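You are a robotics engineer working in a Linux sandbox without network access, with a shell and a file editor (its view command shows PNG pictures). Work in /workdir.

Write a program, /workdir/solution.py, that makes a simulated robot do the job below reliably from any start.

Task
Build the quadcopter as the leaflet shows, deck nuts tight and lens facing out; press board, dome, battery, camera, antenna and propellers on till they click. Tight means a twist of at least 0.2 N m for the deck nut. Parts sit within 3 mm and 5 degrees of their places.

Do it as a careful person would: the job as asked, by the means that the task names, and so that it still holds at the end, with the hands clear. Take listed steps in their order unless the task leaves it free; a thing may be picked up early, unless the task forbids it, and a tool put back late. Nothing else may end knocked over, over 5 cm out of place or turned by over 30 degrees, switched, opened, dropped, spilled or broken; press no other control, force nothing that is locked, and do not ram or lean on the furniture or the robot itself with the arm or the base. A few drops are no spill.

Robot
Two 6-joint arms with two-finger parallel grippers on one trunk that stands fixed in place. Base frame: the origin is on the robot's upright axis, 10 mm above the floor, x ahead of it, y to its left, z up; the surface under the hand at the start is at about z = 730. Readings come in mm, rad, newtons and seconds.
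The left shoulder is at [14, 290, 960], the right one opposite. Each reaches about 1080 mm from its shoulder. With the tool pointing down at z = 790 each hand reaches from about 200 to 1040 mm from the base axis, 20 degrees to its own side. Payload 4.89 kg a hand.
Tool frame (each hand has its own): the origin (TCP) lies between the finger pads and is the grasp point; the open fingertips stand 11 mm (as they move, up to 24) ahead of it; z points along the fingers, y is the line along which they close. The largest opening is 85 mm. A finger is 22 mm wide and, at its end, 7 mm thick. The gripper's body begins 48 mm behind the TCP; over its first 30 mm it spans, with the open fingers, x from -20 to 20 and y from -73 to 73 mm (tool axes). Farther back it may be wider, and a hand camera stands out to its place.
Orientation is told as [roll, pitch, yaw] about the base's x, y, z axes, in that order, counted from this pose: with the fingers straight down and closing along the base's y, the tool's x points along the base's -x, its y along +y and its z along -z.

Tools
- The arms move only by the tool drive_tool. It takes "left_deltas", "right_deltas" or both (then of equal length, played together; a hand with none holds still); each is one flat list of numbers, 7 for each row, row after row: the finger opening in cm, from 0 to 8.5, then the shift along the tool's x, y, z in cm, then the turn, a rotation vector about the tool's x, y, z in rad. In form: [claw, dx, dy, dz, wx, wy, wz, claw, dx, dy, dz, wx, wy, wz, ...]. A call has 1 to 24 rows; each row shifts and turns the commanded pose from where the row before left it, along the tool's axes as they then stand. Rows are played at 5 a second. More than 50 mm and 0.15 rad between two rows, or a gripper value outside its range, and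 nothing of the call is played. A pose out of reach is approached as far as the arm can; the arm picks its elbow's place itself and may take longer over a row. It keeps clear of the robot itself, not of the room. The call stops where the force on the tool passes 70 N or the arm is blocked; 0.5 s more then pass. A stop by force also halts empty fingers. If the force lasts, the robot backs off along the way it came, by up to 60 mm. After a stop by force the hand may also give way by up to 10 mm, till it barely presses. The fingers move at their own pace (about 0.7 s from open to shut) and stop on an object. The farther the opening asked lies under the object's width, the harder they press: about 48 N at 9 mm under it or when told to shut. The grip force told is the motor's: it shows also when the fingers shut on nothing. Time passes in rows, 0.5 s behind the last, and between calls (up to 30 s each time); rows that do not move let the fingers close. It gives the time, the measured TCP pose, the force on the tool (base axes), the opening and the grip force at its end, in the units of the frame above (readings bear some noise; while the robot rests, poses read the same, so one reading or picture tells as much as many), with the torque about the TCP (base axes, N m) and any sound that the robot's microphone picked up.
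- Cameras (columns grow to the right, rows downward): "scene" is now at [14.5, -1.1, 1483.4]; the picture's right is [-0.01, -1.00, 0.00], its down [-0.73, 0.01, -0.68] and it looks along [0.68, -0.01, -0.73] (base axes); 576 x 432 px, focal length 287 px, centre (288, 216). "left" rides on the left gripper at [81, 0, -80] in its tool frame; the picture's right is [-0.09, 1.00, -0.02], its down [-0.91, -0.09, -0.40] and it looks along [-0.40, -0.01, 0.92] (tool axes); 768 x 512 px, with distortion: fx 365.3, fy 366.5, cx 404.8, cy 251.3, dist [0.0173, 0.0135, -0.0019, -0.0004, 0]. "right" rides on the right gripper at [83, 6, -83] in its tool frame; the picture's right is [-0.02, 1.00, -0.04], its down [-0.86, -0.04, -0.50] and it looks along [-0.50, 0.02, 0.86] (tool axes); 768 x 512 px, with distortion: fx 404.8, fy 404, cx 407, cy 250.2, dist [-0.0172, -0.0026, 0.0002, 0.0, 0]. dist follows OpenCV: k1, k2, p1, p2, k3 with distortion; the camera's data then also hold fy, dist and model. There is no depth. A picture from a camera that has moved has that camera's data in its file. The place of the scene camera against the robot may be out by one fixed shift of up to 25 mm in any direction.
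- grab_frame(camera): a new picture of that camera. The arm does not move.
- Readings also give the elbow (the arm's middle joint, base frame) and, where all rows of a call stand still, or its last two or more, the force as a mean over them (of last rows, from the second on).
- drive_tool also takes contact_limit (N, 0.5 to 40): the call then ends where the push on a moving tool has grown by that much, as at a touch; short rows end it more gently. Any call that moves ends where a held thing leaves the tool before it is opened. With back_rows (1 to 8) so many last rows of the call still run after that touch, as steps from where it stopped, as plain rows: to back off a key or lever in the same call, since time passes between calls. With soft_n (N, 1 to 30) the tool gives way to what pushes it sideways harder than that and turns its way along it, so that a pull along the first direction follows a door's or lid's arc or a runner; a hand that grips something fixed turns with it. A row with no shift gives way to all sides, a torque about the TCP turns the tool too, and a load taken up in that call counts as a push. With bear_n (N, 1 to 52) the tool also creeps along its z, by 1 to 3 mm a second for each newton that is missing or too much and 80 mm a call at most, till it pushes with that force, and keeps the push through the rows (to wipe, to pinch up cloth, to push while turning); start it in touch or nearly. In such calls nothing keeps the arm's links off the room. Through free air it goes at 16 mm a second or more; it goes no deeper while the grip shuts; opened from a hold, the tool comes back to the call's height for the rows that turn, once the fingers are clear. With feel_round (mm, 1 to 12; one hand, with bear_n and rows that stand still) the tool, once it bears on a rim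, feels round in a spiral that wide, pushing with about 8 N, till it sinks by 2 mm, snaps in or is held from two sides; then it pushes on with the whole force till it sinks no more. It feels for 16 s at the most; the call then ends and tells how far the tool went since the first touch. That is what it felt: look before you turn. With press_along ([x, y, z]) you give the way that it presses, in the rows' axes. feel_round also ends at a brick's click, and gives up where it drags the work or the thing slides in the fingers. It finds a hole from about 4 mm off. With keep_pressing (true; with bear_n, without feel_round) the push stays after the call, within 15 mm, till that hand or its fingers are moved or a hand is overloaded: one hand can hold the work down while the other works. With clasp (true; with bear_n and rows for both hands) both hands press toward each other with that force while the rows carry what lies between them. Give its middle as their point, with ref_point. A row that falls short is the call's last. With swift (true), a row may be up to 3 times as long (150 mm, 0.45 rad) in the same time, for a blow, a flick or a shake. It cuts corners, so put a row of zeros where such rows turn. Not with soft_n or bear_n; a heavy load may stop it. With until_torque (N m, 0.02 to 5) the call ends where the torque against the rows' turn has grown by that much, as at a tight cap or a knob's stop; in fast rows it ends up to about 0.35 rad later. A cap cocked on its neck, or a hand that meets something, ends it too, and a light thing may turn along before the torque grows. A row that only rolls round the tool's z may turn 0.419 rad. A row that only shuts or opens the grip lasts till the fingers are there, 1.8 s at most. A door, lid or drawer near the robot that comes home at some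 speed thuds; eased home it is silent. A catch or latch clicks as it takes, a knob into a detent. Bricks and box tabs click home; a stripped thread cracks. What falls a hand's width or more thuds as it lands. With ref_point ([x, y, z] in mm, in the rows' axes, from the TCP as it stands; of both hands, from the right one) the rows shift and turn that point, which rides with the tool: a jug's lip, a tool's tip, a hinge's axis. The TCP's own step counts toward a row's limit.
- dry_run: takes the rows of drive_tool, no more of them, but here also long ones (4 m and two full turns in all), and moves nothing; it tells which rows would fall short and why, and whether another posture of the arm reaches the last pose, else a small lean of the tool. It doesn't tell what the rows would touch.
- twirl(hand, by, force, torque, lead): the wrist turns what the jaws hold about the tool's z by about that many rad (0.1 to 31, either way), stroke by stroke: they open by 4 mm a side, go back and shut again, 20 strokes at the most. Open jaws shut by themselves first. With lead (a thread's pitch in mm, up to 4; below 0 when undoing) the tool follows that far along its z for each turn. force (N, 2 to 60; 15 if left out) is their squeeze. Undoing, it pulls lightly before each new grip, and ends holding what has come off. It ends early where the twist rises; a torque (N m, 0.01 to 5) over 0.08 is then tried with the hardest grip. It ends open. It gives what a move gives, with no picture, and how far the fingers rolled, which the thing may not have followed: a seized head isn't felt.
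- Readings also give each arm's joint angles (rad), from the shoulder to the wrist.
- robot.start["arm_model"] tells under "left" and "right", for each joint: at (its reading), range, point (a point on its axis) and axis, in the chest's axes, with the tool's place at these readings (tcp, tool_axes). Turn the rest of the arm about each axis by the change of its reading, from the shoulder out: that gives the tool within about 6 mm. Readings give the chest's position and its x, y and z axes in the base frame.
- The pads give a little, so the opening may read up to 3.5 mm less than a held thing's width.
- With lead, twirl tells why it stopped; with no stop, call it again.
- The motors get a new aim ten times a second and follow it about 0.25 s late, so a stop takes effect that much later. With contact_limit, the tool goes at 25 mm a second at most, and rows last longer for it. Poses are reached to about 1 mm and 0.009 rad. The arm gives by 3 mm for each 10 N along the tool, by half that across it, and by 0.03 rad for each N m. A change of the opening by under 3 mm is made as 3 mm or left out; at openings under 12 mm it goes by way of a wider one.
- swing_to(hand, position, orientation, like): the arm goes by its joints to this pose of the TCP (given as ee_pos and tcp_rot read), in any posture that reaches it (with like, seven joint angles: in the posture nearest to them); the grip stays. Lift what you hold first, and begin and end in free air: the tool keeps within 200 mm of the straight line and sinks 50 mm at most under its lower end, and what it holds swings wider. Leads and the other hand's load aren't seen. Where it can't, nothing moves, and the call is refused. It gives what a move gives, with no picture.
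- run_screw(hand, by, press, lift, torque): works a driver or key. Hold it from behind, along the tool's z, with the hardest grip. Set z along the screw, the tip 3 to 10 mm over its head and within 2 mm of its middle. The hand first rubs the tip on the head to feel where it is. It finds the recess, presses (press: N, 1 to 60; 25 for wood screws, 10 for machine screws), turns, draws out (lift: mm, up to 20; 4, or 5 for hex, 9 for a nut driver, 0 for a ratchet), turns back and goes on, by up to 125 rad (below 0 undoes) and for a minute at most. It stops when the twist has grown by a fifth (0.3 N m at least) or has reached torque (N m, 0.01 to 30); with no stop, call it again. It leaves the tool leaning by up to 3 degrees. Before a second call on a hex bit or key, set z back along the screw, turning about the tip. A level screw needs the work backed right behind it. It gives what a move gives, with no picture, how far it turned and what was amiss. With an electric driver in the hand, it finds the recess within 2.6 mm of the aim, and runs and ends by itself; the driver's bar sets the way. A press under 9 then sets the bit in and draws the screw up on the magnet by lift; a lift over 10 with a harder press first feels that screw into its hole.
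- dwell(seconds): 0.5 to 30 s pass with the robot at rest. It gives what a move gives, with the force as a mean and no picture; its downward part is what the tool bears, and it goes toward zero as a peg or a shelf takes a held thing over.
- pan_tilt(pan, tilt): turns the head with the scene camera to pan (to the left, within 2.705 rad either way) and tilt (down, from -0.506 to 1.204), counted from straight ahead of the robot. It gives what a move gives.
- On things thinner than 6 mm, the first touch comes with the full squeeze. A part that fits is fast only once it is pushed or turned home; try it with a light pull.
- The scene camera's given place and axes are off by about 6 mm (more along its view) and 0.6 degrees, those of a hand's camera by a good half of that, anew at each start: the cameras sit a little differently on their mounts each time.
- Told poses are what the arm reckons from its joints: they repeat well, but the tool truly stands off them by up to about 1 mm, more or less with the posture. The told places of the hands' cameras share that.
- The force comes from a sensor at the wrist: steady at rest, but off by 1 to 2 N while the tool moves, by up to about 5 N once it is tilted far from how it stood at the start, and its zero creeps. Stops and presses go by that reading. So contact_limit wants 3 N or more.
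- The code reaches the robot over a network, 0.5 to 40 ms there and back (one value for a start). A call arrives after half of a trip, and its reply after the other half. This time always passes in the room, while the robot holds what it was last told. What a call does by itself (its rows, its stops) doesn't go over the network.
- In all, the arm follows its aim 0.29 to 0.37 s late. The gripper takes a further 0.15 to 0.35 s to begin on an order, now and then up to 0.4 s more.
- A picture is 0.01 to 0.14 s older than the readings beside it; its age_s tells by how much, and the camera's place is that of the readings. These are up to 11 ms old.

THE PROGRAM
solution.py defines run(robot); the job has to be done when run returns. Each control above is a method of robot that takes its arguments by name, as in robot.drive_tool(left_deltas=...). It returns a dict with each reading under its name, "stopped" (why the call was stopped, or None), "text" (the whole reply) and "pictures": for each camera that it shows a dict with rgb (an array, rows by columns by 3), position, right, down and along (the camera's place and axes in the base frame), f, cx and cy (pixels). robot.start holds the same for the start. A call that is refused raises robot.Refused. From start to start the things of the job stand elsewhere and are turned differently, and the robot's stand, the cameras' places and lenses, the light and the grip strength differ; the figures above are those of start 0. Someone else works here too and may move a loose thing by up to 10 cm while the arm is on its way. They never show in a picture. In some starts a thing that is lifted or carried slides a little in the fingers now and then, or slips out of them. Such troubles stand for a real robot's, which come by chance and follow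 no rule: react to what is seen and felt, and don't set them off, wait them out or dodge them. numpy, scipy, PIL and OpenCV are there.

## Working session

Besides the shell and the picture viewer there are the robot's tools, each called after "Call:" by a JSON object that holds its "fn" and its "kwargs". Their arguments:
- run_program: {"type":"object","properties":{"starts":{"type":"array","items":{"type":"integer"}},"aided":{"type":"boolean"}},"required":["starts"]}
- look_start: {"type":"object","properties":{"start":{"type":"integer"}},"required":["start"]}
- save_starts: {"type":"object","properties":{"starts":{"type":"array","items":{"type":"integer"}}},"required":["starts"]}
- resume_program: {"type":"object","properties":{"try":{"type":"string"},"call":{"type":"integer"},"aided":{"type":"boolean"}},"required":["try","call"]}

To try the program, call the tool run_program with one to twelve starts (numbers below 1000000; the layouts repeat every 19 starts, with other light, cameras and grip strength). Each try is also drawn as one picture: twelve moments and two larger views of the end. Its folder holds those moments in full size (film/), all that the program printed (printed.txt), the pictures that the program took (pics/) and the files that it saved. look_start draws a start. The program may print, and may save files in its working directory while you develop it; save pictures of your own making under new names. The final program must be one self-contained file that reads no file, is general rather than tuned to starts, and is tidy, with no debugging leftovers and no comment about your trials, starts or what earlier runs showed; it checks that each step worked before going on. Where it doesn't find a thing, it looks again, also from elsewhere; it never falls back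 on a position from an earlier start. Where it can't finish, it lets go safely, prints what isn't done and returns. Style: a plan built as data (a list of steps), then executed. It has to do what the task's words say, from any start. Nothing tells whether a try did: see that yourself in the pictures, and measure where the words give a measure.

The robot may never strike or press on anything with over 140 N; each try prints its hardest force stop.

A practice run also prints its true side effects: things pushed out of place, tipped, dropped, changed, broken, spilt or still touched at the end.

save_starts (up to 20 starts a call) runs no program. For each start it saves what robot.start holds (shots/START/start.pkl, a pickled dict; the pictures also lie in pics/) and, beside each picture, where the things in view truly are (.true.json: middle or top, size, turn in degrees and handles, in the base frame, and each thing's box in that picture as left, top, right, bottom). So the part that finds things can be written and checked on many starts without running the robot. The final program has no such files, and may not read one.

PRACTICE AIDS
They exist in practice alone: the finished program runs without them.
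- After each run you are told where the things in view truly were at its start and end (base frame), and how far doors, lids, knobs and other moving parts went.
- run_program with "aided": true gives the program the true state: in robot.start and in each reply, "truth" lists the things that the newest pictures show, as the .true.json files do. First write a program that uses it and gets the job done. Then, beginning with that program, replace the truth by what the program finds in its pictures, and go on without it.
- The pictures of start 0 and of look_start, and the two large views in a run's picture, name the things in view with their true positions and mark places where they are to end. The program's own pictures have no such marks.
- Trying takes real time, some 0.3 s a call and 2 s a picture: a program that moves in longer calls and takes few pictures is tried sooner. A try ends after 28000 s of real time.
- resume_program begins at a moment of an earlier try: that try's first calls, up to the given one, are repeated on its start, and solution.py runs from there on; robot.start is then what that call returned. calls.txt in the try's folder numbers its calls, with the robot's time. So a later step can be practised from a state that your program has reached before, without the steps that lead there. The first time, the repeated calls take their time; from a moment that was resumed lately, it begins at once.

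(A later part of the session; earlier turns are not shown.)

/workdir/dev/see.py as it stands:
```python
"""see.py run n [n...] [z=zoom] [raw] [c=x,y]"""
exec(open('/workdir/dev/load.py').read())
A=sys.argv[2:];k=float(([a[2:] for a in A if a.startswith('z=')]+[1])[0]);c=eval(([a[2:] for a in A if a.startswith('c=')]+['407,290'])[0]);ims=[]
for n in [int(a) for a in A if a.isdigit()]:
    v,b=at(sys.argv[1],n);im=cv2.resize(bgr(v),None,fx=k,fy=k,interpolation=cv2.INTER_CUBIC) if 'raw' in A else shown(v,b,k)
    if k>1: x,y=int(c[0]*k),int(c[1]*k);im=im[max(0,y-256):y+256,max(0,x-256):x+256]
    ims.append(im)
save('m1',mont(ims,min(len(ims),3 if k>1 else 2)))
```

Call:
{"fn": "run_program", "kwargs": {"starts": [104,105,106,107,111,112,95,96]}}

```text
start 104: the program ran to its end; ended at 1507 s after 918 calls; force stops 0; side effects: none; picture: runs/045_start104/film.png
truly, at the start (base frame, mm): quadcopter frame middle [640.0, 156.0, 750.0], turned -86.0 degrees; red motor arm middle [460.0, 234.0, 751.0], turned -66.0 degrees; yellow motor arm middle [553.0, 381.0, 757.0], turned 20.0 degrees; red motor arm middle [652.0, 287.0, 751.0], turned -179.0 degrees; yellow motor arm middle [576.0, 567.0, 751.0], turned -58.0 degrees; deck plate middle [734.0, 421.0, 742.0], turned 179.0 degrees; deck nut middle [572.0, 428.0, 741.0], turned -8.0 degrees; deck nut middle [795.0, -220.0, 741.0], turned 69.0 degrees; flight board middle [798.0, 191.0, 740.0], turned -33.0 degrees; clear dome middle [789.0, -88.0, 751.0], turned 144.0 degrees; flight battery middle [527.0, -92.0, 745.0], turned 26.0 degrees; flight camera middle [590.0, -120.0, 745.0], turned 66.0 degrees; stub antenna middle [623.0, 246.0, 741.0], turned -19.0 degrees; red propeller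 middle [750.0, -8.0, 743.0], turned -60.0 degrees; yellow propeller middle [711.0, -260.0, 743.0], turned -37.0 degrees; red propeller middle [484.0, 105.0, 743.0], turned 29.0 degrees
truly, at the end (base frame, mm): quadcopter frame middle [625.0, 52.0, 750.0], turned -27.0 degrees; red motor arm middle [684.0, 63.0, 757.0], turned 18.0 degrees; yellow motor arm middle [601.0, 106.0, 757.0], turned 107.0 degrees; red motor arm middle [557.0, 22.0, 757.0], turned -162.0 degrees; yellow motor arm middle [641.0, -22.0, 757.0], turned -72.0 degrees; deck plate middle [621.0, 42.0, 763.0], turned 153.0 degrees; deck nut middle [638.0, 75.0, 767.0], turned 12.0 degrees; flight board middle [621.0, 42.0, 770.0], turned -27.0 degrees; clear dome middle [621.0, 42.0, 777.0], turned 80.0 degrees; flight battery middle [651.0, 101.0, 758.0], turned 153.0 degrees; flight camera middle [588.0, -20.0, 759.0], turned -27.0 degrees; stub antenna middle [662.0, 123.0, 765.0], turned -91.0 degrees; red propeller middle [721.0, 75.0, 779.0], turned 18.0 degrees; yellow propeller middle [589.0, 143.0, 779.0], turned 107.0 degrees; red propeller middle [520.0, 10.0, 779.0], turned -162.0 degrees; yellow propeller middle [653.0, -58.0, 779.0], turned 108.0 degrees

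start 105: the program crashed; ended at 563 s after 277 calls; force stops 0; side effects: none; picture: runs/045_start105/film.png
truly, at the start (base frame, mm): quadcopter frame middle [570.0, -69.0, 759.0], turned 129.0 degrees; red motor arm middle [568.0, 316.0, 760.0], turned -15.0 degrees; yellow motor arm middle [785.0, 101.0, 760.0], turned 33.0 degrees; red motor arm middle [430.0, 46.0, 760.0], turned 59.0 degrees; yellow motor arm middle [417.0, -77.0, 760.0], turned 39.0 degrees; deck plate middle [668.0, 189.0, 750.0], turned 173.0 degrees; deck nut middle [854.0, 169.0, 750.0], turned -103.0 degrees; flight board middle [526.0, -255.0, 749.0], turned -68.0 degrees; clear dome middle [656.0, -339.0, 760.0], turned -18.0 degrees; flight battery middle [641.0, -221.0, 753.0], turned 69.0 degrees; flight camera middle [573.0, -297.0, 754.0], turned 128.0 degrees; stub antenna middle [373.0, -378.0, 750.0], turned 3.0 degrees; red propeller middle [436.0, -299.0, 751.0], turned 99.0 degrees; yellow propeller middle [509.0, -174.0, 751.0], turned 127.0 degrees; red propeller middle [443.0, -480.0, 751.0], turned -170.0 degrees; yellow propeller middle [622.0, -403.0, 751.0], turned -42.0 degrees
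truly, at the end (base frame, mm): quadcopter frame middle [464.0, -258.0, 763.0], turned 144.0 degrees; red motor arm middle [568.0, 316.0, 760.0], turned -15.0 degrees; yellow motor arm middle [499.0, -33.0, 754.0], turned 120.0 degrees; red motor arm middle [414.0, -205.0, 754.0], turned 86.0 degrees; yellow motor arm middle [529.0, -193.0, 754.0], turned 26.0 degrees; deck plate middle [668.0, 189.0, 750.0], turned 173.0 degrees; deck nut middle [854.0, 169.0, 750.0], turned -103.0 degrees; deck nut middle [533.0, 57.0, 750.0], turned -98.0 degrees; flight board middle [688.0, -270.0, 749.0], turned -135.0 degrees; clear dome middle [656.0, -339.0, 760.0], turned -18.0 degrees; flight battery middle [641.0, -221.0, 753.0], turned 69.0 degrees; flight camera middle [573.0, -297.0, 754.0], turned 128.0 degrees; stub antenna middle [373.0, -378.0, 750.0], turned 3.0 degrees; red propeller middle [556.0, -453.0, 751.0], turned 135.0 degrees; yellow propeller middle [700.0, -138.0, 751.0], turned 180.0 degrees; red propeller middle [443.0, -480.0, 751.0], turned -170.0 degrees
Setback: the yellow arm has slipped out of the fingers
Setback: something is in the way of the frame
Traceback (most recent call last):
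  File "solution.py", line 2393, in run
    try: _run(robot)
         ~~~~^^^^^^^
  File "solution.py", line 2305, in run
    in_order = attempt(builder.recover)
  File "solution.py", line 2293, in attempt
    action(*arguments)
    ~~~~~~^^^^^^^^^^^^
  File "solution.py", line 1790, in recover
    self.survey(lost and lost.kind, doubtful)
    ~~~~~~~~~~~^^^^^^^^^^^^^^^^^^^^^^^^^^^^^^
  File "solution.py", line 1505, in survey
    doubtful = [*doubtful, *self.examine(place)]
                            ~~~~~~~~~~~~^^^^^^^
  File "solution.py", line 1490, in examine
    self.review(views)
    ~~~~~~~~~~~^^^^^^^
  File "solution.py", line 1983, in review
    super().review(views)
    ~~~~~~~~~~~~~~^^^^^^^
  File "solution.py", line 1470, in review
    self.refind(part, near)
    ~~~~~~~~~~~^^^^^^^^^^^^
  File "solution.py", line 1481, in refind
    if fit.score < FAIR and (found := Hunt(self.table, views, frame.middle).find(FRAME, frame.shape)):
                                      ~~~~~~~~~~~~~~~~~~~~~~~~~~~~~~~~~~~~~~~~~~^^^^^^^^^^^^^^^^^^^^
  File "solution.py", line 1059, in find
    fits += [self.judge(kind, shape, pose) for pose in self.breed(kind, shape)]
                                                       ~~~~~~~~~~^^^^^^^^^^^^^
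  File "solution.py", line 1021, in breed
    merits = self.merits(shape, turns, middles, 14)
  File "solution.py", line 993, in merits
    directions, templates, weights = aspects(shape)
                                     ~~~~~~~^^^^^^^
  File "solution.py", line 933, in aspects
    return directions, np.array([index[np.arange(36) * len(index) // 36] for index in seen]), counts / counts.mean()
                                 ~~~~~^^^^^^^^^^^^^^^^^^^^^^^^^^^^^^^^^^
IndexError: index 0 is out of bounds for axis 0 with size 0

start 106: the program ran to its end; ended at 1509 s after 872 calls; force stops 0; side effects: none; picture: runs/045_start106/film.png
truly, at the start (base frame, mm): quadcopter frame middle [776.0, -96.0, 747.0], turned -11.0 degrees; red motor arm middle [644.0, 185.0, 748.0], turned 161.0 degrees; yellow motor arm middle [817.0, 264.0, 748.0], turned 43.0 degrees; red motor arm middle [700.0, 304.0, 748.0], turned 70.0 degrees; yellow motor arm middle [633.0, -108.0, 748.0], turned 98.0 degrees; deck plate middle [789.0, -243.0, 739.0], turned 85.0 degrees; deck nut middle [546.0, -65.0, 738.0], turned 171.0 degrees; deck nut middle [453.0, -524.0, 738.0], turned 15.0 degrees; flight board middle [553.0, -197.0, 737.0], turned 77.0 degrees; clear dome middle [629.0, -227.0, 748.0], turned -70.0 degrees; flight battery middle [823.0, 166.0, 741.0], turned 81.0 degrees; flight camera middle [654.0, -540.0, 742.0], turned -91.0 degrees; stub antenna middle [605.0, -478.0, 738.0], turned 13.0 degrees; red propeller middle [474.0, -66.0, 739.0], turned 54.0 degrees; yellow propeller middle [644.0, -382.0, 739.0], turned -39.0 degrees; red propeller middle [560.0, -318.0, 739.0], turned 72.0 degrees
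truly, at the end (base frame, mm): quadcopter frame middle [625.0, -87.0, 747.0], turned -24.0 degrees; red motor arm middle [558.0, -121.0, 754.0], turned -159.0 degrees; yellow motor arm middle [645.0, -161.0, 754.0], turned -69.0 degrees; red motor arm middle [684.0, -74.0, 754.0], turned 20.0 degrees; yellow motor arm middle [597.0, -34.0, 754.0], turned 111.0 degrees; deck plate middle [621.0, -98.0, 760.0], turned 156.0 degrees; deck nut middle [636.0, -63.0, 764.0], turned -167.0 degrees; deck nut middle [605.0, -132.0, 764.0], turned 178.0 degrees; flight board middle [621.0, -98.0, 766.0], turned -24.0 degrees; clear dome middle [621.0, -98.0, 774.0], turned -73.0 degrees; flight battery middle [648.0, -36.0, 755.0], turned 156.0 degrees; flight camera middle [592.0, -161.0, 756.0], turned -25.0 degrees; stub antenna middle [659.0, -13.0, 761.0], turned -86.0 degrees; red propeller middle [522.0, -135.0, 776.0], turned 21.0 degrees; yellow propeller middle [584.0, 2.0, 776.0], turned 111.0 degrees; red propeller middle [720.0, -60.0, 776.0], turned -160.0 degrees
Setback: the battery is not where it was

start 107: the program ran to its end; ended at 1557 s after 918 calls; force stops 0; side effects: none; picture: runs/045_start107/film.png
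truly, at the start (base frame, mm): quadcopter frame middle [566.0, -217.0, 756.0], turned 123.0 degrees; red motor arm middle [462.0, 46.0, 757.0], turned -166.0 degrees; yellow motor arm middle [499.0, 362.0, 757.0], turned 110.0 degrees; red motor arm middle [410.0, 260.0, 762.0], turned 6.0 degrees; yellow motor arm middle [635.0, 135.0, 757.0], turned -29.0 degrees; deck plate middle [655.0, 468.0, 747.0], turned -124.0 degrees; deck nut middle [559.0, 519.0, 747.0], turned 119.0 degrees; deck nut middle [814.0, -325.0, 747.0], turned 100.0 degrees; flight board middle [541.0, -326.0, 745.0], turned 127.0 degrees; clear dome middle [598.0, -78.0, 757.0], turned -161.0 degrees; flight battery middle [709.0, -144.0, 750.0], turned 68.0 degrees; flight camera middle [659.0, 256.0, 751.0], turned -88.0 degrees; stub antenna middle [616.0, -293.0, 747.0], turned 2.0 degrees; red propeller middle [474.0, -82.0, 748.0], turned 135.0 degrees; yellow propeller middle [752.0, 0.0, 748.0], turned 122.0 degrees; red propeller middle [786.0, -192.0, 748.0], turned -163.0 degrees
truly, at the end (base frame, mm): quadcopter frame middle [583.0, -153.0, 756.0], turned 168.0 degrees; red motor arm middle [528.0, -179.0, 763.0], turned -147.0 degrees; yellow motor arm middle [623.0, -200.0, 763.0], turned -57.0 degrees; red motor arm middle [643.0, -105.0, 762.0], turned 33.0 degrees; yellow motor arm middle [548.0, -85.0, 762.0], turned 123.0 degrees; deck plate middle [585.0, -142.0, 769.0], turned 168.0 degrees; deck nut middle [594.0, -105.0, 773.0], turned -175.0 degrees; deck nut middle [578.0, -180.0, 773.0], turned 151.0 degrees; clear dome middle [585.0, -142.0, 783.0], turned -98.0 degrees; flight battery middle [571.0, -208.0, 764.0], turned -12.0 degrees; flight camera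 middle [601.0, -73.0, 765.0], turned 167.0 degrees; stub antenna middle [566.0, -233.0, 770.0], turned 127.0 degrees; red propeller middle [676.0, -84.0, 785.0], turned -147.0 degrees; yellow propeller middle [645.0, -232.0, 785.0], turned 124.0 degrees; red propeller middle [495.0, -201.0, 785.0], turned 33.0 degrees; yellow propeller middle [527.0, -52.0, 785.0], turned -57.0 degrees
Setback: the deck plate has slipped out of the fingers

start 111: the program ran to its end; ended at 1562 s after 959 calls; force stops 0; side effects: none; picture: runs/045_start111/film.png
truly, at the start (base frame, mm): quadcopter frame middle [480.0, -20.0, 747.0], turned 163.0 degrees; red motor arm middle [610.0, -85.0, 748.0], turned 2.0 degrees; yellow motor arm middle [561.0, 339.0, 748.0], turned -9.0 degrees; red motor arm middle [479.0, 147.0, 748.0], turned 96.0 degrees; yellow motor arm middle [726.0, 190.0, 748.0], turned -17.0 degrees; deck plate middle [739.0, -251.0, 739.0], turned 38.0 degrees; deck nut middle [476.0, -395.0, 739.0], turned -23.0 degrees; deck nut middle [770.0, 276.0, 739.0], turned 161.0 degrees; flight board middle [610.0, 249.0, 737.0], turned 178.0 degrees; clear dome middle [407.0, -252.0, 748.0], turned 125.0 degrees; flight battery middle [553.0, -440.0, 742.0], turned 5.0 degrees; flight camera middle [501.0, -442.0, 742.0], turned -173.0 degrees; stub antenna middle [674.0, -447.0, 739.0], turned 84.0 degrees; red propeller middle [611.0, -270.0, 740.0], turned 135.0 degrees; yellow propeller middle [525.0, -189.0, 740.0], turned -36.0 degrees; red propeller middle [625.0, -445.0, 740.0], turned -116.0 degrees
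truly, at the end (base frame, mm): quadcopter frame middle [593.0, -83.0, 747.0], turned 144.0 degrees; red motor arm middle [535.0, -86.0, 754.0], turned -170.0 degrees; yellow motor arm middle [609.0, -139.0, 754.0], turned -81.0 degrees; red motor arm middle [663.0, -64.0, 754.0], turned 10.0 degrees; yellow motor arm middle [588.0, -11.0, 754.0], turned 100.0 degrees; deck plate middle [599.0, -75.0, 759.0], turned 144.0 degrees; deck nut middle [620.0, -46.0, 763.0], turned 162.0 degrees; deck nut middle [578.0, -105.0, 764.0], turned -155.0 degrees; clear dome middle [599.0, -75.0, 773.0], turned 150.0 degrees; flight battery middle [562.0, -127.0, 755.0], turned -36.0 degrees; flight camera middle [638.0, -20.0, 756.0], turned 145.0 degrees; stub antenna middle [548.0, -147.0, 761.0], turned 142.0 degrees; red propeller middle [499.0, -92.0, 775.0], turned 10.0 degrees; yellow propeller middle [615.0, -175.0, 775.0], turned -81.0 degrees; red propeller middle [699.0, -58.0, 775.0], turned -170.0 degrees; yellow propeller middle [581.0, 25.0, 775.0], turned -80.0 degrees

start 112: the program ran to its end; ended at 1547 s after 886 calls; force stops 0; side effects: none; picture: runs/045_start112/film.png
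truly, at the start (base frame, mm): quadcopter frame middle [554.0, 67.0, 762.0], turned -51.0 degrees; red motor arm middle [407.0, 531.0, 763.0], turned 137.0 degrees; yellow motor arm middle [376.0, 375.0, 768.0], turned 19.0 degrees; red motor arm middle [419.0, 163.0, 763.0], turned -73.0 degrees; yellow motor arm middle [413.0, 255.0, 763.0], turned 9.0 degrees; deck plate middle [619.0, 198.0, 753.0], turned -86.0 degrees; deck nut middle [407.0, 68.0, 753.0], turned 63.0 degrees; flight board middle [609.0, 505.0, 751.0], turned -130.0 degrees; clear dome middle [702.0, -247.0, 762.0], turned 2.0 degrees; flight battery middle [446.0, 17.0, 756.0], turned -80.0 degrees; flight camera middle [523.0, 166.0, 757.0], turned 28.0 degrees; stub antenna middle [617.0, -250.0, 753.0], turned 88.0 degrees; red propeller middle [734.0, 126.0, 754.0], turned -141.0 degrees; yellow propeller middle [805.0, 8.0, 754.0], turned -96.0 degrees; red propeller middle [760.0, -152.0, 754.0], turned -154.0 degrees; yellow propeller middle [570.0, -52.0, 754.0], turned -26.0 degrees
truly, at the end (base frame, mm): quadcopter frame middle [606.0, 10.0, 762.0], turned -25.0 degrees; red motor arm middle [540.0, -22.0, 768.0], turned -160.0 degrees; yellow motor arm middle [580.0, 63.0, 768.0], turned 110.0 degrees; red motor arm middle [664.0, 24.0, 768.0], turned 21.0 degrees; yellow motor arm middle [625.0, -61.0, 768.0], turned -69.0 degrees; deck plate middle [602.0, 1.0, 774.0], turned 155.0 degrees; deck nut middle [587.0, -32.0, 778.0], turned -37.0 degrees; clear dome middle [602.0, 1.0, 788.0], turned 28.0 degrees; flight battery middle [629.0, 60.0, 769.0], turned -25.0 degrees; flight camera middle [573.0, -61.0, 770.0], turned -26.0 degrees; red propeller middle [699.0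, 38.0, 790.0], turned -159.0 degrees; yellow propeller middle [567.0, 99.0, 790.0], turned 110.0 degrees; red propeller middle [505.0, -35.0, 790.0], turned 20.0 degrees; yellow propeller middle [638.0, -96.0, 790.0], turned -69.0 degrees; arm rest bar middle [377.0, 389.0, 753.0], turned -66.0 degrees; deck trestle middle [537.0, 346.0, 752.0], turned -35.0 degrees
Setback: the board is not where it was

start 95: the program ran to its end; ended at 5486 s after 2506 calls; force stops 0; side effects: none; picture: runs/045_start95/film.png
truly, at the start (base frame, mm): quadcopter frame middle [844.0, -77.0, 746.0], turned 83.0 degrees; red motor arm middle [693.0, 378.0, 747.0], turned 64.0 degrees; yellow motor arm middle [677.0, 30.0, 747.0], turned -20.0 degrees; red motor arm middle [770.0, 56.0, 747.0], turned -91.0 degrees; yellow motor arm middle [547.0, 12.0, 747.0], turned 92.0 degrees; deck plate middle [676.0, -112.0, 738.0], turned -135.0 degrees; deck nut middle [885.0, 273.0, 737.0], turned -125.0 degrees; deck nut middle [650.0, 262.0, 737.0], turned 72.0 degrees; flight board middle [847.0, 103.0, 736.0], turned -124.0 degrees; clear dome middle [572.0, -195.0, 747.0], turned -22.0 degrees; flight battery middle [741.0, -334.0, 741.0], turned 108.0 degrees; flight camera middle [778.0, -211.0, 741.0], turned -100.0 degrees; stub antenna middle [632.0, -422.0, 737.0], turned 111.0 degrees; red propeller middle [513.0, -283.0, 738.0], turned -89.0 degrees; yellow propeller middle [680.0, -250.0, 738.0], turned -25.0 degrees; red propeller middle [837.0, -304.0, 738.0], turned -93.0 degrees
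truly, at the end (base frame, mm): quadcopter frame middle [643.0, 1.0, 746.0], turned 21.0 degrees; red motor arm middle [674.0, 53.0, 753.0], turned 67.0 degrees; yellow motor arm middle [584.0, 19.0, 753.0], turned 156.0 degrees; red motor arm middle [619.0, -72.0, 753.0], turned -113.0 degrees; yellow motor arm middle [708.0, -37.0, 753.0], turned -24.0 degrees; deck plate middle [647.0, -8.0, 759.0], turned 20.0 degrees; deck nut middle [633.0, 27.0, 763.0], turned 86.0 degrees; deck nut middle [660.0, -45.0, 763.0], turned -9.0 degrees; flight board middle [847.0, 103.0, 736.0], turned -124.0 degrees; clear dome middle [572.0, -195.0, 747.0], turned -22.0 degrees; flight battery middle [741.0, -334.0, 741.0], turned 108.0 degrees; stub antenna middle [632.0, -422.0, 737.0], turned 111.0 degrees; red propeller middle [513.0, -283.0, 738.0], turned -89.0 degrees; yellow propeller middle [680.0, -250.0, 738.0], turned -25.0 degrees; red propeller middle [837.0, -304.0, 738.0], turned -93.0 degrees; yellow propeller middle [743.0, -405.0, 738.0], turned -16.0 degrees
Setback: no board is to be seen
Setback: no board is to be seen
Setback: no board is to be seen
Setback: no board is to be seen
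Setback: no board is to be seen
Setback: no board is to be seen
Setback: no board is to be seen
Setback: no board is to be seen
Setback: no board is to be seen
Setback: no board is to be seen
Not done: press the board on; press the dome on; press the antenna on; press the camera on; press the battery on; press the yellow propeller on; press the red propeller on; press the yellow propeller on; press the red propeller on

start 96: the program ran to its end; ended at 1533 s after 900 calls; force stops 0; side effects: none; picture: runs/045_start96/film.png
truly, at the start (base frame, mm): quadcopter frame middle [655.0, -160.0, 757.0], turned -99.0 degrees; red motor arm middle [653.0, 181.0, 759.0], turned 169.0 degrees; yellow motor arm middle [848.0, 113.0, 759.0], turned 97.0 degrees; red motor arm middle [527.0, -203.0, 759.0], turned -91.0 degrees; yellow motor arm middle [662.0, 83.0, 759.0], turned -85.0 degrees; deck plate middle [539.0, -61.0, 749.0], turned -160.0 degrees; deck nut middle [505.0, -626.0, 748.0], turned -174.0 degrees; deck nut middle [656.0, -18.0, 748.0], turned -118.0 degrees; flight board middle [724.0, -240.0, 747.0], turned 24.0 degrees; clear dome middle [500.0, -472.0, 758.0], turned -176.0 degrees; flight battery middle [430.0, -501.0, 752.0], turned 5.0 degrees; flight camera middle [529.0, -565.0, 752.0], turned -14.0 degrees; stub antenna middle [849.0, -156.0, 748.0], turned 77.0 degrees; red propeller middle [771.0, -300.0, 750.0], turned -5.0 degrees; yellow propeller middle [681.0, -562.0, 750.0], turned -7.0 degrees; red propeller middle [719.0, -476.0, 750.0], turned -123.0 degrees
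truly, at the end (base frame, mm): quadcopter frame middle [601.0, -144.0, 757.0], turned -155.0 degrees; red motor arm middle [572.0, -199.0, 764.0], turned -111.0 degrees; yellow motor arm middle [662.0, -158.0, 764.0], turned -20.0 degrees; red motor arm middle [620.0, -69.0, 764.0], turned 71.0 degrees; yellow motor arm middle [532.0, -110.0, 764.0], turned 160.0 degrees; deck plate middle [596.0, -134.0, 770.0], turned 25.0 degrees; deck nut middle [613.0, -169.0, 775.0], turned 53.0 degrees; deck nut middle [580.0, -99.0, 775.0], turned -147.0 degrees; clear dome middle [596.0, -134.0, 785.0], turned 175.0 degrees; flight battery middle [625.0, -196.0, 766.0], turned 25.0 degrees; flight camera middle [567.0, -69.0, 766.0], turned -156.0 degrees; stub antenna middle [636.0, -219.0, 772.0], turned 87.0 degrees; red propeller middle [558.0, -236.0, 787.0], turned -111.0 degrees; yellow propeller middle [699.0, -171.0, 787.0], turned -19.0 degrees; red propeller middle [633.0, -32.0, 787.0], turned -109.0 degrees; yellow propeller middle [495.0, -96.0, 787.0], turned -20.0 degrees
```

```bash
cd /workdir; dev/ms 045; cat runs/045*/printed.txt | cut -c1-150
```

```text
== 045_start104 [918] END
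 (340: 7 -2.22 0) (451: 7 -2.08 0)
478: 0.5 -1.6 -3.1 -0.4
501: 0.6 0.2 -0.7 -0.6 (531: 0 2.41 0.46) (585: 0 1.42 0.44)
604: 0.5 0.1 -0.7 0.2
== 045_start105 [277] CRASH Traceback (most recent call last): File "solution.py", line 2393, in run try: _run(robot) ~~~~^^^^^^^ File "solution.py", line 2305, in run in_order = attempt(builder.recover) File "solution.py", line 2293, in attempt action(*arguments) ~~~~~~^^^^^^^^^^^^ File "solution.py", line 1790, i

153 SETBACK the yellow arm has slipped out of the fingers
210 SETBACK something is in the way of the frame
== 045_start106 [872] END
 (327: 6 0.76 0) (423: 6 1.32 0)
442: 0.2 -0.3 -0.1 1.1
458: 0.3 -0.4 -0.0 -0.3 (488: 0 2.36 0.38) (531: 0 -0.13 0.41)
550: -0.2 -0.6 0.0 0.5
717 SETBACK the battery is not where it was
== 045_start107 [918] END

209 SETBACK the deck plate has slipped out of the fingers (363: 7 -0.39 0) (478: 7 0.19 0)
498: 0.9 0.2 2.4 1.4
521: 1.0 0.2 1.1 -0.6 (554: 0 2.12 0.37) (605: 0 1.15 0.39)
624: 0.7 -0.2 0.6 -0.3
== 045_start111 [959] END
 (309: 8 -1.48 0) (433: 8 -1.48 0)
460: -0.4 2.4 3.4 2.8
488: -0.3 0.3 -0.6 0.0 (527: 0 2.79 0.33) (596: 0 2.73 0.35)
615: 1.0 0.5 -1.0 0.3
== 045_start112 [886] END
 (341: 7 0.15 0) (447: 7 0.58 0)
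467: 0.3 0.8 -3.3 2.7
490: 0.2 0.9 -0.7 0.1 (519: 0 2.21 0.38) (572: 0 0.67 0.44)
591: 0.6 1.3 -0.4 0.7
596 SETBACK the board is not where it was
== 045_start95 [2506] END
 (422: 7 -0.83 0) (540: 7 -0.78 0)
567: -2.1 3.2 -2.2 -0.2
595: 0.8 0.6 -0.8 -0.1 (623: 0 2.47 0.42) (672: 0 0.913 0.41)
690: 0.8 1.8 -0.2 1.2
778 SETBACK no board is to be seen
965 SETBACK no board is to be seen
1155 SETBACK no board is to be seen
1342 SETBACK no board is to be seen
1530 SETBACK no board is to be seen
1723 SETBACK no board is to be seen
1918 SETBACK no board is to be seen
2111 SETBACK no board is to be seen
2299 SETBACK no board is to be seen
2499 SETBACK no board is to be seen
== 045_start96 [900] END
 (338: 5 2.05 0) (428: 5 1.9 0)
448: 0.8 2.9 1.3 -1.4
476: 0.8 -0.8 0.6 0.3 (505: 0 1.66 0.38) (555: 0 1.32 0.42)
574: 0.1 -0.6 0.8 1.0
Setback: the yellow arm has slipped out of the fingers
Setback: something is in the way of the frame
Traceback (most recent call last):
  File "solution.py", line 2393, in run
    try: _run(robot)
         ~~~~^^^^^^^
  File "solution.py", line 2305, in run
    in_order = attempt(builder.recover)
  File "solution.py", line 2293, in attempt
    action(*arguments)
    ~~~~~~^^^^^^^^^^^^
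  File "solution.py", line 1790, in recover
    self.survey(lost and lost.kind, doubtful)
    ~~~~~~~~~~~^^^^^^^^^^^^^^^^^^^^^^^^^^^^^^
  File "solution.py", line 1505, in survey
    doubtful = [*doubtful, *self.examine(place)]
                            ~~~~~~~~~~~~^^^^^^^
  File "solution.py", line 1490, in examine
    self.review(views)
    ~~~~~~~~~~~^^^^^^^
  File "solution.py", line 1983, in review
    super().review(views)
    ~~~~~~~~~~~~~~^^^^^^^
  File "solution.py", line 1470, in review
    self.refind(part, near)
    ~~~~~~~~~~~^^^^^^^^^^^^
  File "solution.py", line 1481, in refind
    if fit.score < FAIR and (found := Hunt(self.table, views, frame.middle).find(FRAME, frame.shape)):
                                      ~~~~~~~~~~~~~~~~~~~~~~~~~~~~~~~~~~~~~~~~~~^^^^^^^^^^^^^^^^^^^^
  File "solution.py", line 1059, in find
    fits += [self.judge(kind, shape, pose) for pose in self.breed(kind, shape)]
                                                       ~~~~~~~~~~^^^^^^^^^^^^^
  File "solution.py", line 1021, in breed
    merits = self.merits(shape, turns, middles, 14)
  File "solution.py", line 993, in merits
    directions, templates, weights = aspects(shape)
                                     ~~~~~~~^^^^^^^
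  File "solution.py", line 933, in aspects
    return directions, np.array([index[np.arange(36) * len(index) // 36] for index in seen]), counts / counts.mean()
                                 ~~~~~^^^^^^^^^^^^^^^^^^^^^^^^^^^^^^^^^^
IndexError: index 0 is out of bounds for axis 0 with size 0
Setback: the battery is not where it was
Setback: the deck plate has slipped out of the fingers
Setback: the board is not where it was
Setback: no board is to be seen
Setback: no board is to be seen
Setback: no board is to be seen
Setback: no board is to be seen
Setback: no board is to be seen
Setback: no board is to be seen
Setback: no board is to be seen
Setback: no board is to be seen
Setback: no board is to be seen
Setback: no board is to be seen
Not done: press the board on; press the dome on; press the antenna on; press the camera on; press the battery on; press the yellow propeller on; press
```

```bash
cd /workdir; cat src/e_find.py
```

```text
# ----------------------------------------------------------------------------
# Finding the frame in uncalibrated pictures, and calibrating a camera on it
# ----------------------------------------------------------------------------


def levelled(pose, z=None):
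    return shift(*pose[:2, 3], pose[2, 3] if z is None else z) @ turn(z=heading(pose))


@cache
def sized_frame(scale):
    return Shape(*frame_solids(), scale)


def size_up(view, pose, span, swing):
    """The frame's edge score, scale and pose as they appear in one picture."""
    def fit(scale, near, *search):
        place = align([view], sized_frame(scale), near, *search)
        return edge_score([view], sized_frame(scale), place), scale, place

    _, scale, pose = best(fit(scale, pose, span, 2.5, swing) for scale in np.arange(84, 110, 3) / 100)
    _, scale, pose = best(fit(round(scale + step / 100, 2), pose, 3, 0.75, 0.03) for step in range(-3, 4))
    pose = refine([view], [(sized_frame(scale), pose)], (3, 3, 3, 0.01, 0.01, 0.05))
    return edge_score([view], sized_frame(scale), pose), scale, pose


def best(fits):
    return max(fits, key=lambda fit: fit[0], default=None)


def in_sight(views, shape, pose, share=0.9):
    """The views that show most of a body, the nearest first."""
    points = apply(pose, shape.points[::1 + len(shape.points) // 60])
    return sorted((view for view in views if view.sees(points).mean() >= share), key=lambda view: norm(view.eye - points.mean(0)))


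def spot_frame(views, z):
    """The frame's rough pose, or None: it is a long grey thing with bare mat around it."""
    sheets = [Sheet(view, z) for view in views]
    seen = np.maximum(sum(sheet.seen for sheet in sheets), 1).astype(np.float32)
    bare = [morph(sheet.bare, cv2.MORPH_OPEN, 14) for sheet in sheets]
    grey = sum(sheet.seen & ~free & (sheet.saturation < 0.25) for sheet, free in zip(sheets, bare)) / seen
    bare = sum(bare) / seen
    offsets = GRID[:131, :131] - GRID[65, 65]
    angles, likeness = np.arange(18) * np.pi / 18, []
    for angle in angles:
        along, across = np.moveaxis(np.abs(offsets @ turn(z=angle)[:2, :2]), 2, 0)
        outside = np.maximum(along - 90, across - 33)
        zones = (grey, outside < 0), (bare, (outside > 10) & (outside < 30))
        likeness.append(sum(cv2.filter2D(layer, -1, zone / zone.sum()) for layer, zone in zones))
    likeness = np.array(likeness)
    for _ in range(5):
        k, row, column = np.unravel_index(likeness.argmax(), likeness.shape)
        likeness[:, norm(GRID - GRID[row, column]) < 30] = 0
        middle = shift(*GRID[row, column], z) @ turn(z=angles[k])
        found = best(size_up(view, middle @ turn(z=angle) @ shift(11), 28, 0.2)
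                     for view in in_sight(views, sized_frame(1.0), middle, 0.75)[:3] for angle in (0, np.pi))
        dbg("frame fit", found and found[0])  #DBG
        if found and found[0] > 0.3:
            return levelled(found[2])
    return None


def calibrate(views, pose):
    """From one camera's pictures of the frame: the correction of the camera's told pose, the frame's pose,
    the kit's scale and the worst picture's edge score."""
    _, scales, placed = zip(*(size_up(view, pose, 25, 0.06) for view in views))
    shapes = [sized_frame(scale) for scale in scales]
    spread = np.array([4, 4, 4, 0.01, 0.01, 0.01, 20, 20, 20, 0.0005, 0.0005, 0.2, 0.1])
    guess = np.zeros(13)
    for reach, slack in ((2, 20), (4, 1.5), (3, 1), (2, 0.6), (2, 0.6), (1.5, 0.5)):
        matches = [Match.find(view, shape, place, reach) for view, shape, place in zip(views, shapes, placed)]
        if not all(matches):
            return np.eye(4), pose, 1.0, 0.0

        def misses(trial):
            moved, correction = pose @ nudge(trial[6:12]), nudge(trial)
            return np.concatenate([match.misses(apply(moved, match.points * (1 + trial[12]) / scale), match.view.told @ correction)
                                   for match, scale in zip(matches, scales)])

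        guess = gauss_newton(misses, 0.3 * np.concatenate([match.weights for match in matches]), guess, spread, slack)
        scale, place = 1 + guess[12], pose @ nudge(guess[6:12])
        scales, shapes, placed = zip(*[(scale, Shape(*frame_solids(), scale), place)] * len(views))
        for view in views:
            view.pose = view.told @ nudge(guess)
    return nudge(guess), place, scale, min(edge_score([view], shapes[0], place) for view in views)


# ----------------------------------------------------------------------------
# What lies where
# ----------------------------------------------------------------------------

CLUTTER_HEIGHT, BOX_HEIGHT, WALL_HEIGHT = 42.0, 60.0, 280.0
WALL_SLOPE = 0.2  # the leaflet stands recede with height
SURE, CLEAR, FAIR, FAINT = 0.8, 0.72, 0.55, 0.38  # edge scores, as shares of a kind's usual one
RESTING = (8, 8, 0.001, 1e-5, 1e-5, 0.2)  # how far a pose may be off its guess
LEANING = (8, 8, 2, 0.05, 0.05, 0.2)
UP = np.array([0.0, 0.0, 1.0])


@dataclass(eq=False)
class Part:
    kind: Kind
    shape: Shape
    pose: np.ndarray
    rests: bool = True  # on the bare table, so that its height and tilt are known
    score: float = 1.0

    @property
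    def middle(self):
        return apply(self.pose, self.shape.middle)

    @property
    def upright(self):
        return self.rests and tilt(self.pose) < 1

    def body(self, swell=0.5):
        return self.shape, self.pose, swell

    def distance(self, points):
        return self.shape.distance(apply(inverse(self.pose), points))


class Table:
    """The mat, the things on it that are not of the kit, and the kit's parts."""

    def __init__(self, z, scale):
        self.z, self.scale = z, scale
        self.shapes = {kind: Shape(*kind.solids, scale) for kind in (FRAME, *LOOSE)}
        self.parts = []
        self.mat = np.zeros(GRID.shape[:2], bool)
        self.wall = self.clutter = self.boxes = distances(self.mat)

    def rested(self, kind, pose):
        """The pose, raised or lowered till the part touches the table."""
        return shift(z=self.z - apply(pose, self.shapes[kind].corners)[:, 2].min()) @ pose

    def patch_of(self, kind):
        return self.scale * np.array([kind.patch[0], 0, kind.patch[1]])

    def around(self, place, *but, reach=130):
        return [part for part in self.parts if part not in but and norm(part.middle[:2] - place[:2]) < reach + part.shape.radius]

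    def covered(self, sheet, margin, parts=None):
        """The cells that parts, by default all known ones, hide in a picture."""
        layer = np.zeros(self.mat.shape, np.uint8)
        for part in self.parts if parts is None else parts:
            for solid in part.shape.solids:
                corners = apply(part.pose, solid)
                paint(layer, np.vstack([corners, sheet.behind(corners)]) if margin else sheet.behind(corners))
        return morph(layer, cv2.MORPH_DILATE, margin)

    def outline(self, sheets):
        """Find the mat's extent, and the wall of leaflet stands behind it."""
        seen = sum(sheet.seen for sheet in sheets)
        bare = morph(sum(sheet.bare for sheet in sheets) > 0.5 * seen, cv2.MORPH_CLOSE, 4)
        free = morph(bare | (sum(self.covered(sheet, 14) & sheet.seen for sheet in sheets) > 0.4 * seen), cv2.MORPH_OPEN, 20)
        behind = ~np.maximum.accumulate(free[::-1], axis=0)[::-1] & (GRID[..., 0] > 760)
        self.mat = paint(np.zeros(self.mat.shape, np.uint8), GRID[morph(bare, cv2.MORPH_OPEN, 20)]) > 0
        self.wall = distances(morph(behind & (self.mat[GRID[:, 0, 0] > 760].any(0) | (seen == 0)), cv2.MORPH_CLOSE, 50))

    def chart(self, sheets):
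        """Mark what is neither bare mat nor a known part."""
        bare = sum(sheet.bare for sheet in sheets)
        unknown = [sheet.marked & ~self.covered(sheet, 8) for sheet in sheets]
        purple = sum(sheet.tinted(*PURPLE) & marked for sheet, marked in zip(sheets, unknown))
        self.clutter = distances(morph(morph((sum(unknown) > bare) & self.mat, cv2.MORPH_OPEN, 4), cv2.MORPH_CLOSE, 6))
        self.boxes = distances(morph(purple > bare, cv2.MORPH_OPEN, 16))

    def room(self, points):
        """How far each point stays from the things that are not of the kit."""
        height, places = points[:, 2] - self.z, np.clip(cells(points), 0, np.array(self.mat.shape[::-1]) - 1)
        wall = np.maximum(sample(self.wall, places) + WALL_SLOPE * height, height - WALL_HEIGHT)
        things = [np.maximum(sample(layer, places), height - top) for layer, top in ((self.clutter, CLUTTER_HEIGHT), (self.boxes, BOX_HEIGHT))]
        return np.min([wall / 3, *things], axis=0)

    def seeds(self, kind, sheet):
        """Places in a picture where an unknown thing has about the colour and size of this kind."""
        _, height, area, _ = kind.patch
        if kind.tint:
            mask = morph(morph(sheet.tinted(*kind.tint), cv2.MORPH_CLOSE, 6) & ~self.covered(sheet, 2), cv2.MORPH_OPEN, 2)
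        else:
            mask = sheet.seen & self.mat & ~morph(sheet.bare, cv2.MORPH_OPEN, 10) & ~self.covered(sheet, 4)
            mask = morph(mask & ~morph(sheet.saturation > 0.2, cv2.MORPH_DILATE, 2), cv2.MORPH_OPEN, 0.2 * area ** 0.5)
        places = [sheet.place(patch, height) for patch in patches(mask, 0.3 * area, 2.6 * area)]
        near = (morph(self.mat, cv2.MORPH_DILATE, 6) & (self.wall > -60)).astype(np.float32)
        return [place for place in places if sample(near, cells(place)[None])[0] > 0.5]

    def leads(self, kinds, sheets):
        """Places where parts of these kinds may lie, from the likeliest on."""
        hints = [place for kind in set(kinds) for sheet in sheets for place in self.seeds(kind, sheet)]
        hints += 3 * [GRID[patch].mean(0) for patch in patches(self.clutter < 0, 100, 8000)]
        leads = []
        while hints:
            near = max((norm(hints - place) < 12 for place in hints), key=np.sum)
            leads.append(np.array(hints)[near].mean(0))
            hints = [place for place in hints if near.sum() > 1 and norm(place - leads[-1]) > 60]
        return leads

    def guesses(self, kind, place, rests):
        """Poses in which the kind's patch lies at a place, each with the range of turns that it stands for."""
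        for rest in rests:
            folds = kind.folds if abs(rest[2, 2]) > 0.9 else 1
            count = max(1, 12 // folds) if folds else 1
            for k in range(count):
                pose = shift(*place) @ turn(z=k * np.pi / 6) @ rest @ shift(*-self.patch_of(kind))
                yield self.rested(kind, pose), np.pi / 12 * (folds > 0)

    def settle(self, part, views):
        """The part with its pose refined; if it lies about as it would on the bare table, it is taken to lie just so."""
        others = [other.body() for other in self.around(part.middle)]
        pose, rests, free = part.pose, False, not part.rests or (part.kind.leans and len(views) > 2)
        if free:
            pose = refine(views, [(part.shape, pose)], LEANING, others=others)
        lean = min((swivel(pose[:3, :3] @ rest[2, :3], UP) for rest in part.kind.rests), key=norm)
        resting = self.rested(part.kind, about(pivot_of(part.shape, pose), [0, 0, 0, *lean]) @ pose)
        if not free or norm(apply(resting, part.shape.corners) - apply(pose, part.shape.corners)).max() < 2.5:
            pose, rests = refine(views, [(part.shape, resting)], RESTING, others=others), True
        if part.kind is BOARD and len(views) > 2:
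            pose = pose @ self.lettering(pose, views)
        return replace(part, pose=pose, rests=rests, score=edge_score(views, part.shape, pose, others) / part.kind.crisp)

    def lettering(self, pose, views):
        """The quarter turns that point the board's x at its lettering; its print is then palest toward -y."""
        spots = self.scale * lathe([(radius, 8.6) for radius in range(7, 13)], sides=60)
        colours = [sample(view.rgb, view.project(apply(pose, spots))) + 1 for view in views]
        x, y, _ = min((colour[:, 1] / colour[:, 2] for colour in colours), key=np.mean) @ spots
        dbg("lettering", np.degrees(np.arctan2(x, -y)), np.hypot(x, y))  #DBG
        return turn(z=np.pi / 2 * round(np.arctan2(x, -y) / (np.pi / 2)))

    def follow(self, part, views, span=5.0, swing=0.06, least=FAIR):
        """Update a part's pose from new pictures. False if they do not show it near where it was."""
        self.parts.remove(part)
        others = [other.body() for other in self.around(part.middle)]
        pose = align(views, part.shape, part.pose, span, 1.5 + span / 50, swing, others) if span > 5 else part.pose
        found = self.settle(replace(part, pose=align(views, part.shape, pose, min(span, 5), 1, 0.06, others)), views)
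        self.parts.append(part)
        dbg("follow", part.kind.name, found.score, P6(inverse(part.pose) @ found.pose), found.rests)  #DBG
        if found.score > least:
            part.pose, part.rests = found.pose, found.rests
        return found.score > least

    def shows(self, view, part):
        """False if a part is in full sight and yet the picture has no trace of it."""
        others = [other.body() for other in self.around(part.middle, part)]
        return len(view.edges_of(part.shape, part.pose, others)) < 40 or edge_score([view], part.shape, part.pose, others) > 0.1

    def likeness(self, part, sheets):
        """The part's score, lessened where its outline lacks its colours or lies over bare mat."""
        outlines = np.array([self.covered(sheet, 0, [part]) & sheet.seen for sheet in sheets])

        def share(masks):
            return max(1, (outlines & list(masks)).sum()) / max(1, outlines.sum())

        tint, usual = part.kind.tint, part.kind.patch[3]
        greyish = usual < 0.5 or not tint
        hidden = greyish and apply(part.pose, self.patch_of(part.kind))[2] < part.middle[2] - 3
        tinted = share(sheet.tinted(*tint) for sheet in sheets) / usual if tint and not hidden else 1
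        grey = share(sheet.saturation < 0.2 for sheet in sheets) if greyish else 1
        bare = share(morph(sheet.bare, cv2.MORPH_OPEN, 14) for sheet in sheets)
        part.why = round(tinted, 2), round(grey, 2), round(bare, 2)  #DBG
        return float(part.score * min(1.0, 2.2 * tinted, 2.2 / tinted, 2.8 * grey ** 2) - 2 * max(0.0, bare - 0.15))

    def identify(self, kind, place, sheets):
        """The part of this kind that fits the pictures best near a place."""
        shape = self.shapes[kind]
        around = np.vstack([ring(share * shape.radius, self.z + 10, place, 8) for share in (0.3, 0.9, 1.5)])
        sheets = sorted(sheets, key=lambda sheet: norm(sheet.view.eye - around[0]) * (4 - 3 * sheet.view.sees(around).mean()))[:3]
        views = [sheet.view for sheet in sheets]
        poses = [align(views[:2], shape, pose, 12, 2, swing) for pose, swing in self.guesses(kind, place, kind.rests + kind.leans)]
        poses = sorted(poses, key=lambda pose: -edge_score(views, shape, pose))[:3]
        fits = [self.settle(Part(kind, shape, align(views, shape, pose, 2, 0.7, 0.04)), views) for pose in poses]
        return max((replace(part, score=self.likeness(part, sheets)) for part in fits), key=lambda part: part.score)

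    def spot(self, wanted, sheets):
        """Add parts of the wanted kinds (one entry for each part) that the pictures show: sure fits first, then fair ones."""
        wanted, fair = list(wanted), []

        def admit(part):
            if part.kind in wanted and all(norm(part.middle - other.middle) > 14 for other in self.parts):
                wanted.remove(part.kind)
                self.parts.append(part)

        for kind in dict.fromkeys(wanted):
            seeds = [place for sheet in sheets for place in self.seeds(kind, sheet)]
            for _ in range(12):
                if not seeds or kind not in wanted:
                    break
                near = max((norm(seeds - place) < 9 for place in seeds), key=np.sum)
                part = self.identify(kind, np.array(seeds)[near].mean(0), sheets)
                CANDS.append(part)  #DBG
                seeds = list(np.array(seeds)[~near])
                if part.score > SURE:
                    admit(part)
                elif part.score > FAIR:
                    fair.append(part)
        for part in sorted(fair, key=lambda part: -part.score):
            admit(part)
```

```bash
cd /workdir; dev/lg 045_start95 0 780 200 | grep -E "board|STOCK|EXAMINE|calibrated|lead" | head -40; python dev/see.py 045_start95 7 18 20 9 raw
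```

```text
[34] calibrated left [ 1.91 2.78 -6.98 -0.18 0.16 -0.03] [855.16 -77.92 729.72 0. -0. -7.34] 0.977 0.41
[43] calibrated right [ 0.17 0.4 -4.74 -0.18 -0.1 0.08] [855.02 -78.74 730.52 0. 0. -7.41] 0.979 0.39
[43] STOCK 15 of 16 []
[132] EXAMINE [847.38 102.78]
[142] HUNT board [838.4 112.61 746.01] [(0.82, 0.16, 92), (-0.05, -0.01, 90), (-0.05, -0.01, 88), (-0.12, -0.02, 91), (-0.29, -0.06, 91), (-0.4, -0.08, 91), (-0.46, -0.09, 92), (-1.31, -0.26, 83)]
[142] EXAMINE [560.38 204.77]
[152] HUNT board [537.53 282.62 738.81] [(0.01, 0.0, 5), (0.01, 0.0, 5), (0.01, 0.0, 5), (0.01, 0.0, 5), (0.01, 0.0, 4), (0.01, 0.0, 89), (0.01, 0.0, 90), (0.01, 0.0, 2)]
[152] EXAMINE [787.42 204.3 ]
[162] HUNT board [783.29 167.51 736.45] [(0.01, 0.0, 4), (0.01, 0.0, 4), (0.01, 0.0, 65), (0.01, 0.0, 6), (0.01, 0.0, 65), (0.01, 0.0, 99), (0.01, 0.0, 65), (0.01, 0.0, 65)]
[162] EXAMINE [923.47 491.81]
[172] HUNT board [915.54 524.02 748.49] [(0.01, 0.0, 110), (0.01, 0.0, 78), (0.01, 0.0, 84), (0.01, 0.0, 105), (0.01, 0.0, 83), (0.01, 0.0, 105), (0.01, 0.0, 75), (0.01, 0.0, 82)]
[172] EXAMINE [945.96 181.98]
[182] HUNT board [835.09 115.05 747.09] [(-0.26, -0.05, 74), (-0.74, -0.15, 74), (-1.3, -0.29, 8), (-2.74, -0.59, 110), (-2.89, -0.62, 110), (-3.06, -0.65, 65), (-3.24, -0.7, 101), (-3.46, -0.75, 67)]
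[182] EXAMINE [645.89 0.47 746.01]
[192] HUNT board [748.53 52.24 748.56] [(0.01, 0.0, 63), (0.01, 0.0, 43), (0.01, 0.0, 113), (0.01, 0.0, 118), (0.01, 0.0, 58), (0.01, 0.0, 62), (0.01, 0.0, 64), (0.01, 0.0, 65)]
[192] STOCK 15 of 16 []
[690] ===== 13 press the board on cpu 197.77
[716] EXAMINE [847.28 102.93]
[726] HUNT board [835.89 107.27 746.78] [(0.1, 0.02, 86), (0.0, 0.0, 3), (-0.13, -0.03, 3), (-0.22, -0.05, 1), (-0.27, -0.06, 3), (-0.7, -0.14, 83), (-0.81, -0.16, 85), (-0.82, -0.17, 97)]
[726] EXAMINE [560.35 204.68]
[736] HUNT board [539.82 224.27 746.18] [(0.01, 0.0, 95), (0.01, 0.0, 90), (0.01, 0.0, 5), (0.01, 0.0, 4), (0.01, 0.0, 89), (0.01, 0.0, 91), (0.01, 0.0, 4), (0.01, 0.0, 2)]
[736] EXAMINE [619.46 581.98]
[746] HUNT board [582.35 572.57 745.08] [(0.83, 0.17, 91), (0.35, 0.07, 89), (0.33, 0.07, 88), (0.31, 0.06, 89), (-0.54, -0.11, 90), (-1.45, -0.29, 90), (-2.08, -0.41, 97), (-2.68, -0.54, 92)]
[746] EXAMINE [ 582.71 -124.14]
[757] HUNT board [ 721.62 -207.65 796.57] [(-2.73, -0.56, 144), (-2.86, -0.62, 153), (-3.06, -0.63, 152), (-3.42, -0.7, 20), (-3.46, -0.7, 29), (-3.5, -0.73, 28), (-3.52, -0.7, 32), (-3.6, -0.75, 28)]
[757] EXAMINE [787.52 204.08]
[768] HUNT board [780.03 161.85 745.1 ] [(0.01, 0.0, 64), (0.01, 0.0, 116), (0.01, 0.0, 65), (0.01, 0.0, 116), (0.01, 0.0, 88), (0.01, 0.0, 66), (0.01, 0.0, 117), (0.01, 0.0, 64)]
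[768] EXAMINE [645.07 -3.69 752.62]
[778] HUNT board [779.16 81.55 806.97] [(-1.49, -0.32, 25), (-1.57, -0.34, 26), (-2.34, -0.5, 154), (-3.37, -0.73, 154), (-3.99, -0.86, 26), (-4.15, -0.87, 28), (-4.21, -0.88, 150), (-4.31, -0.89, 154
[778] STOCK 8 of 9 []
[778] SETBACK no board is to be seen
```

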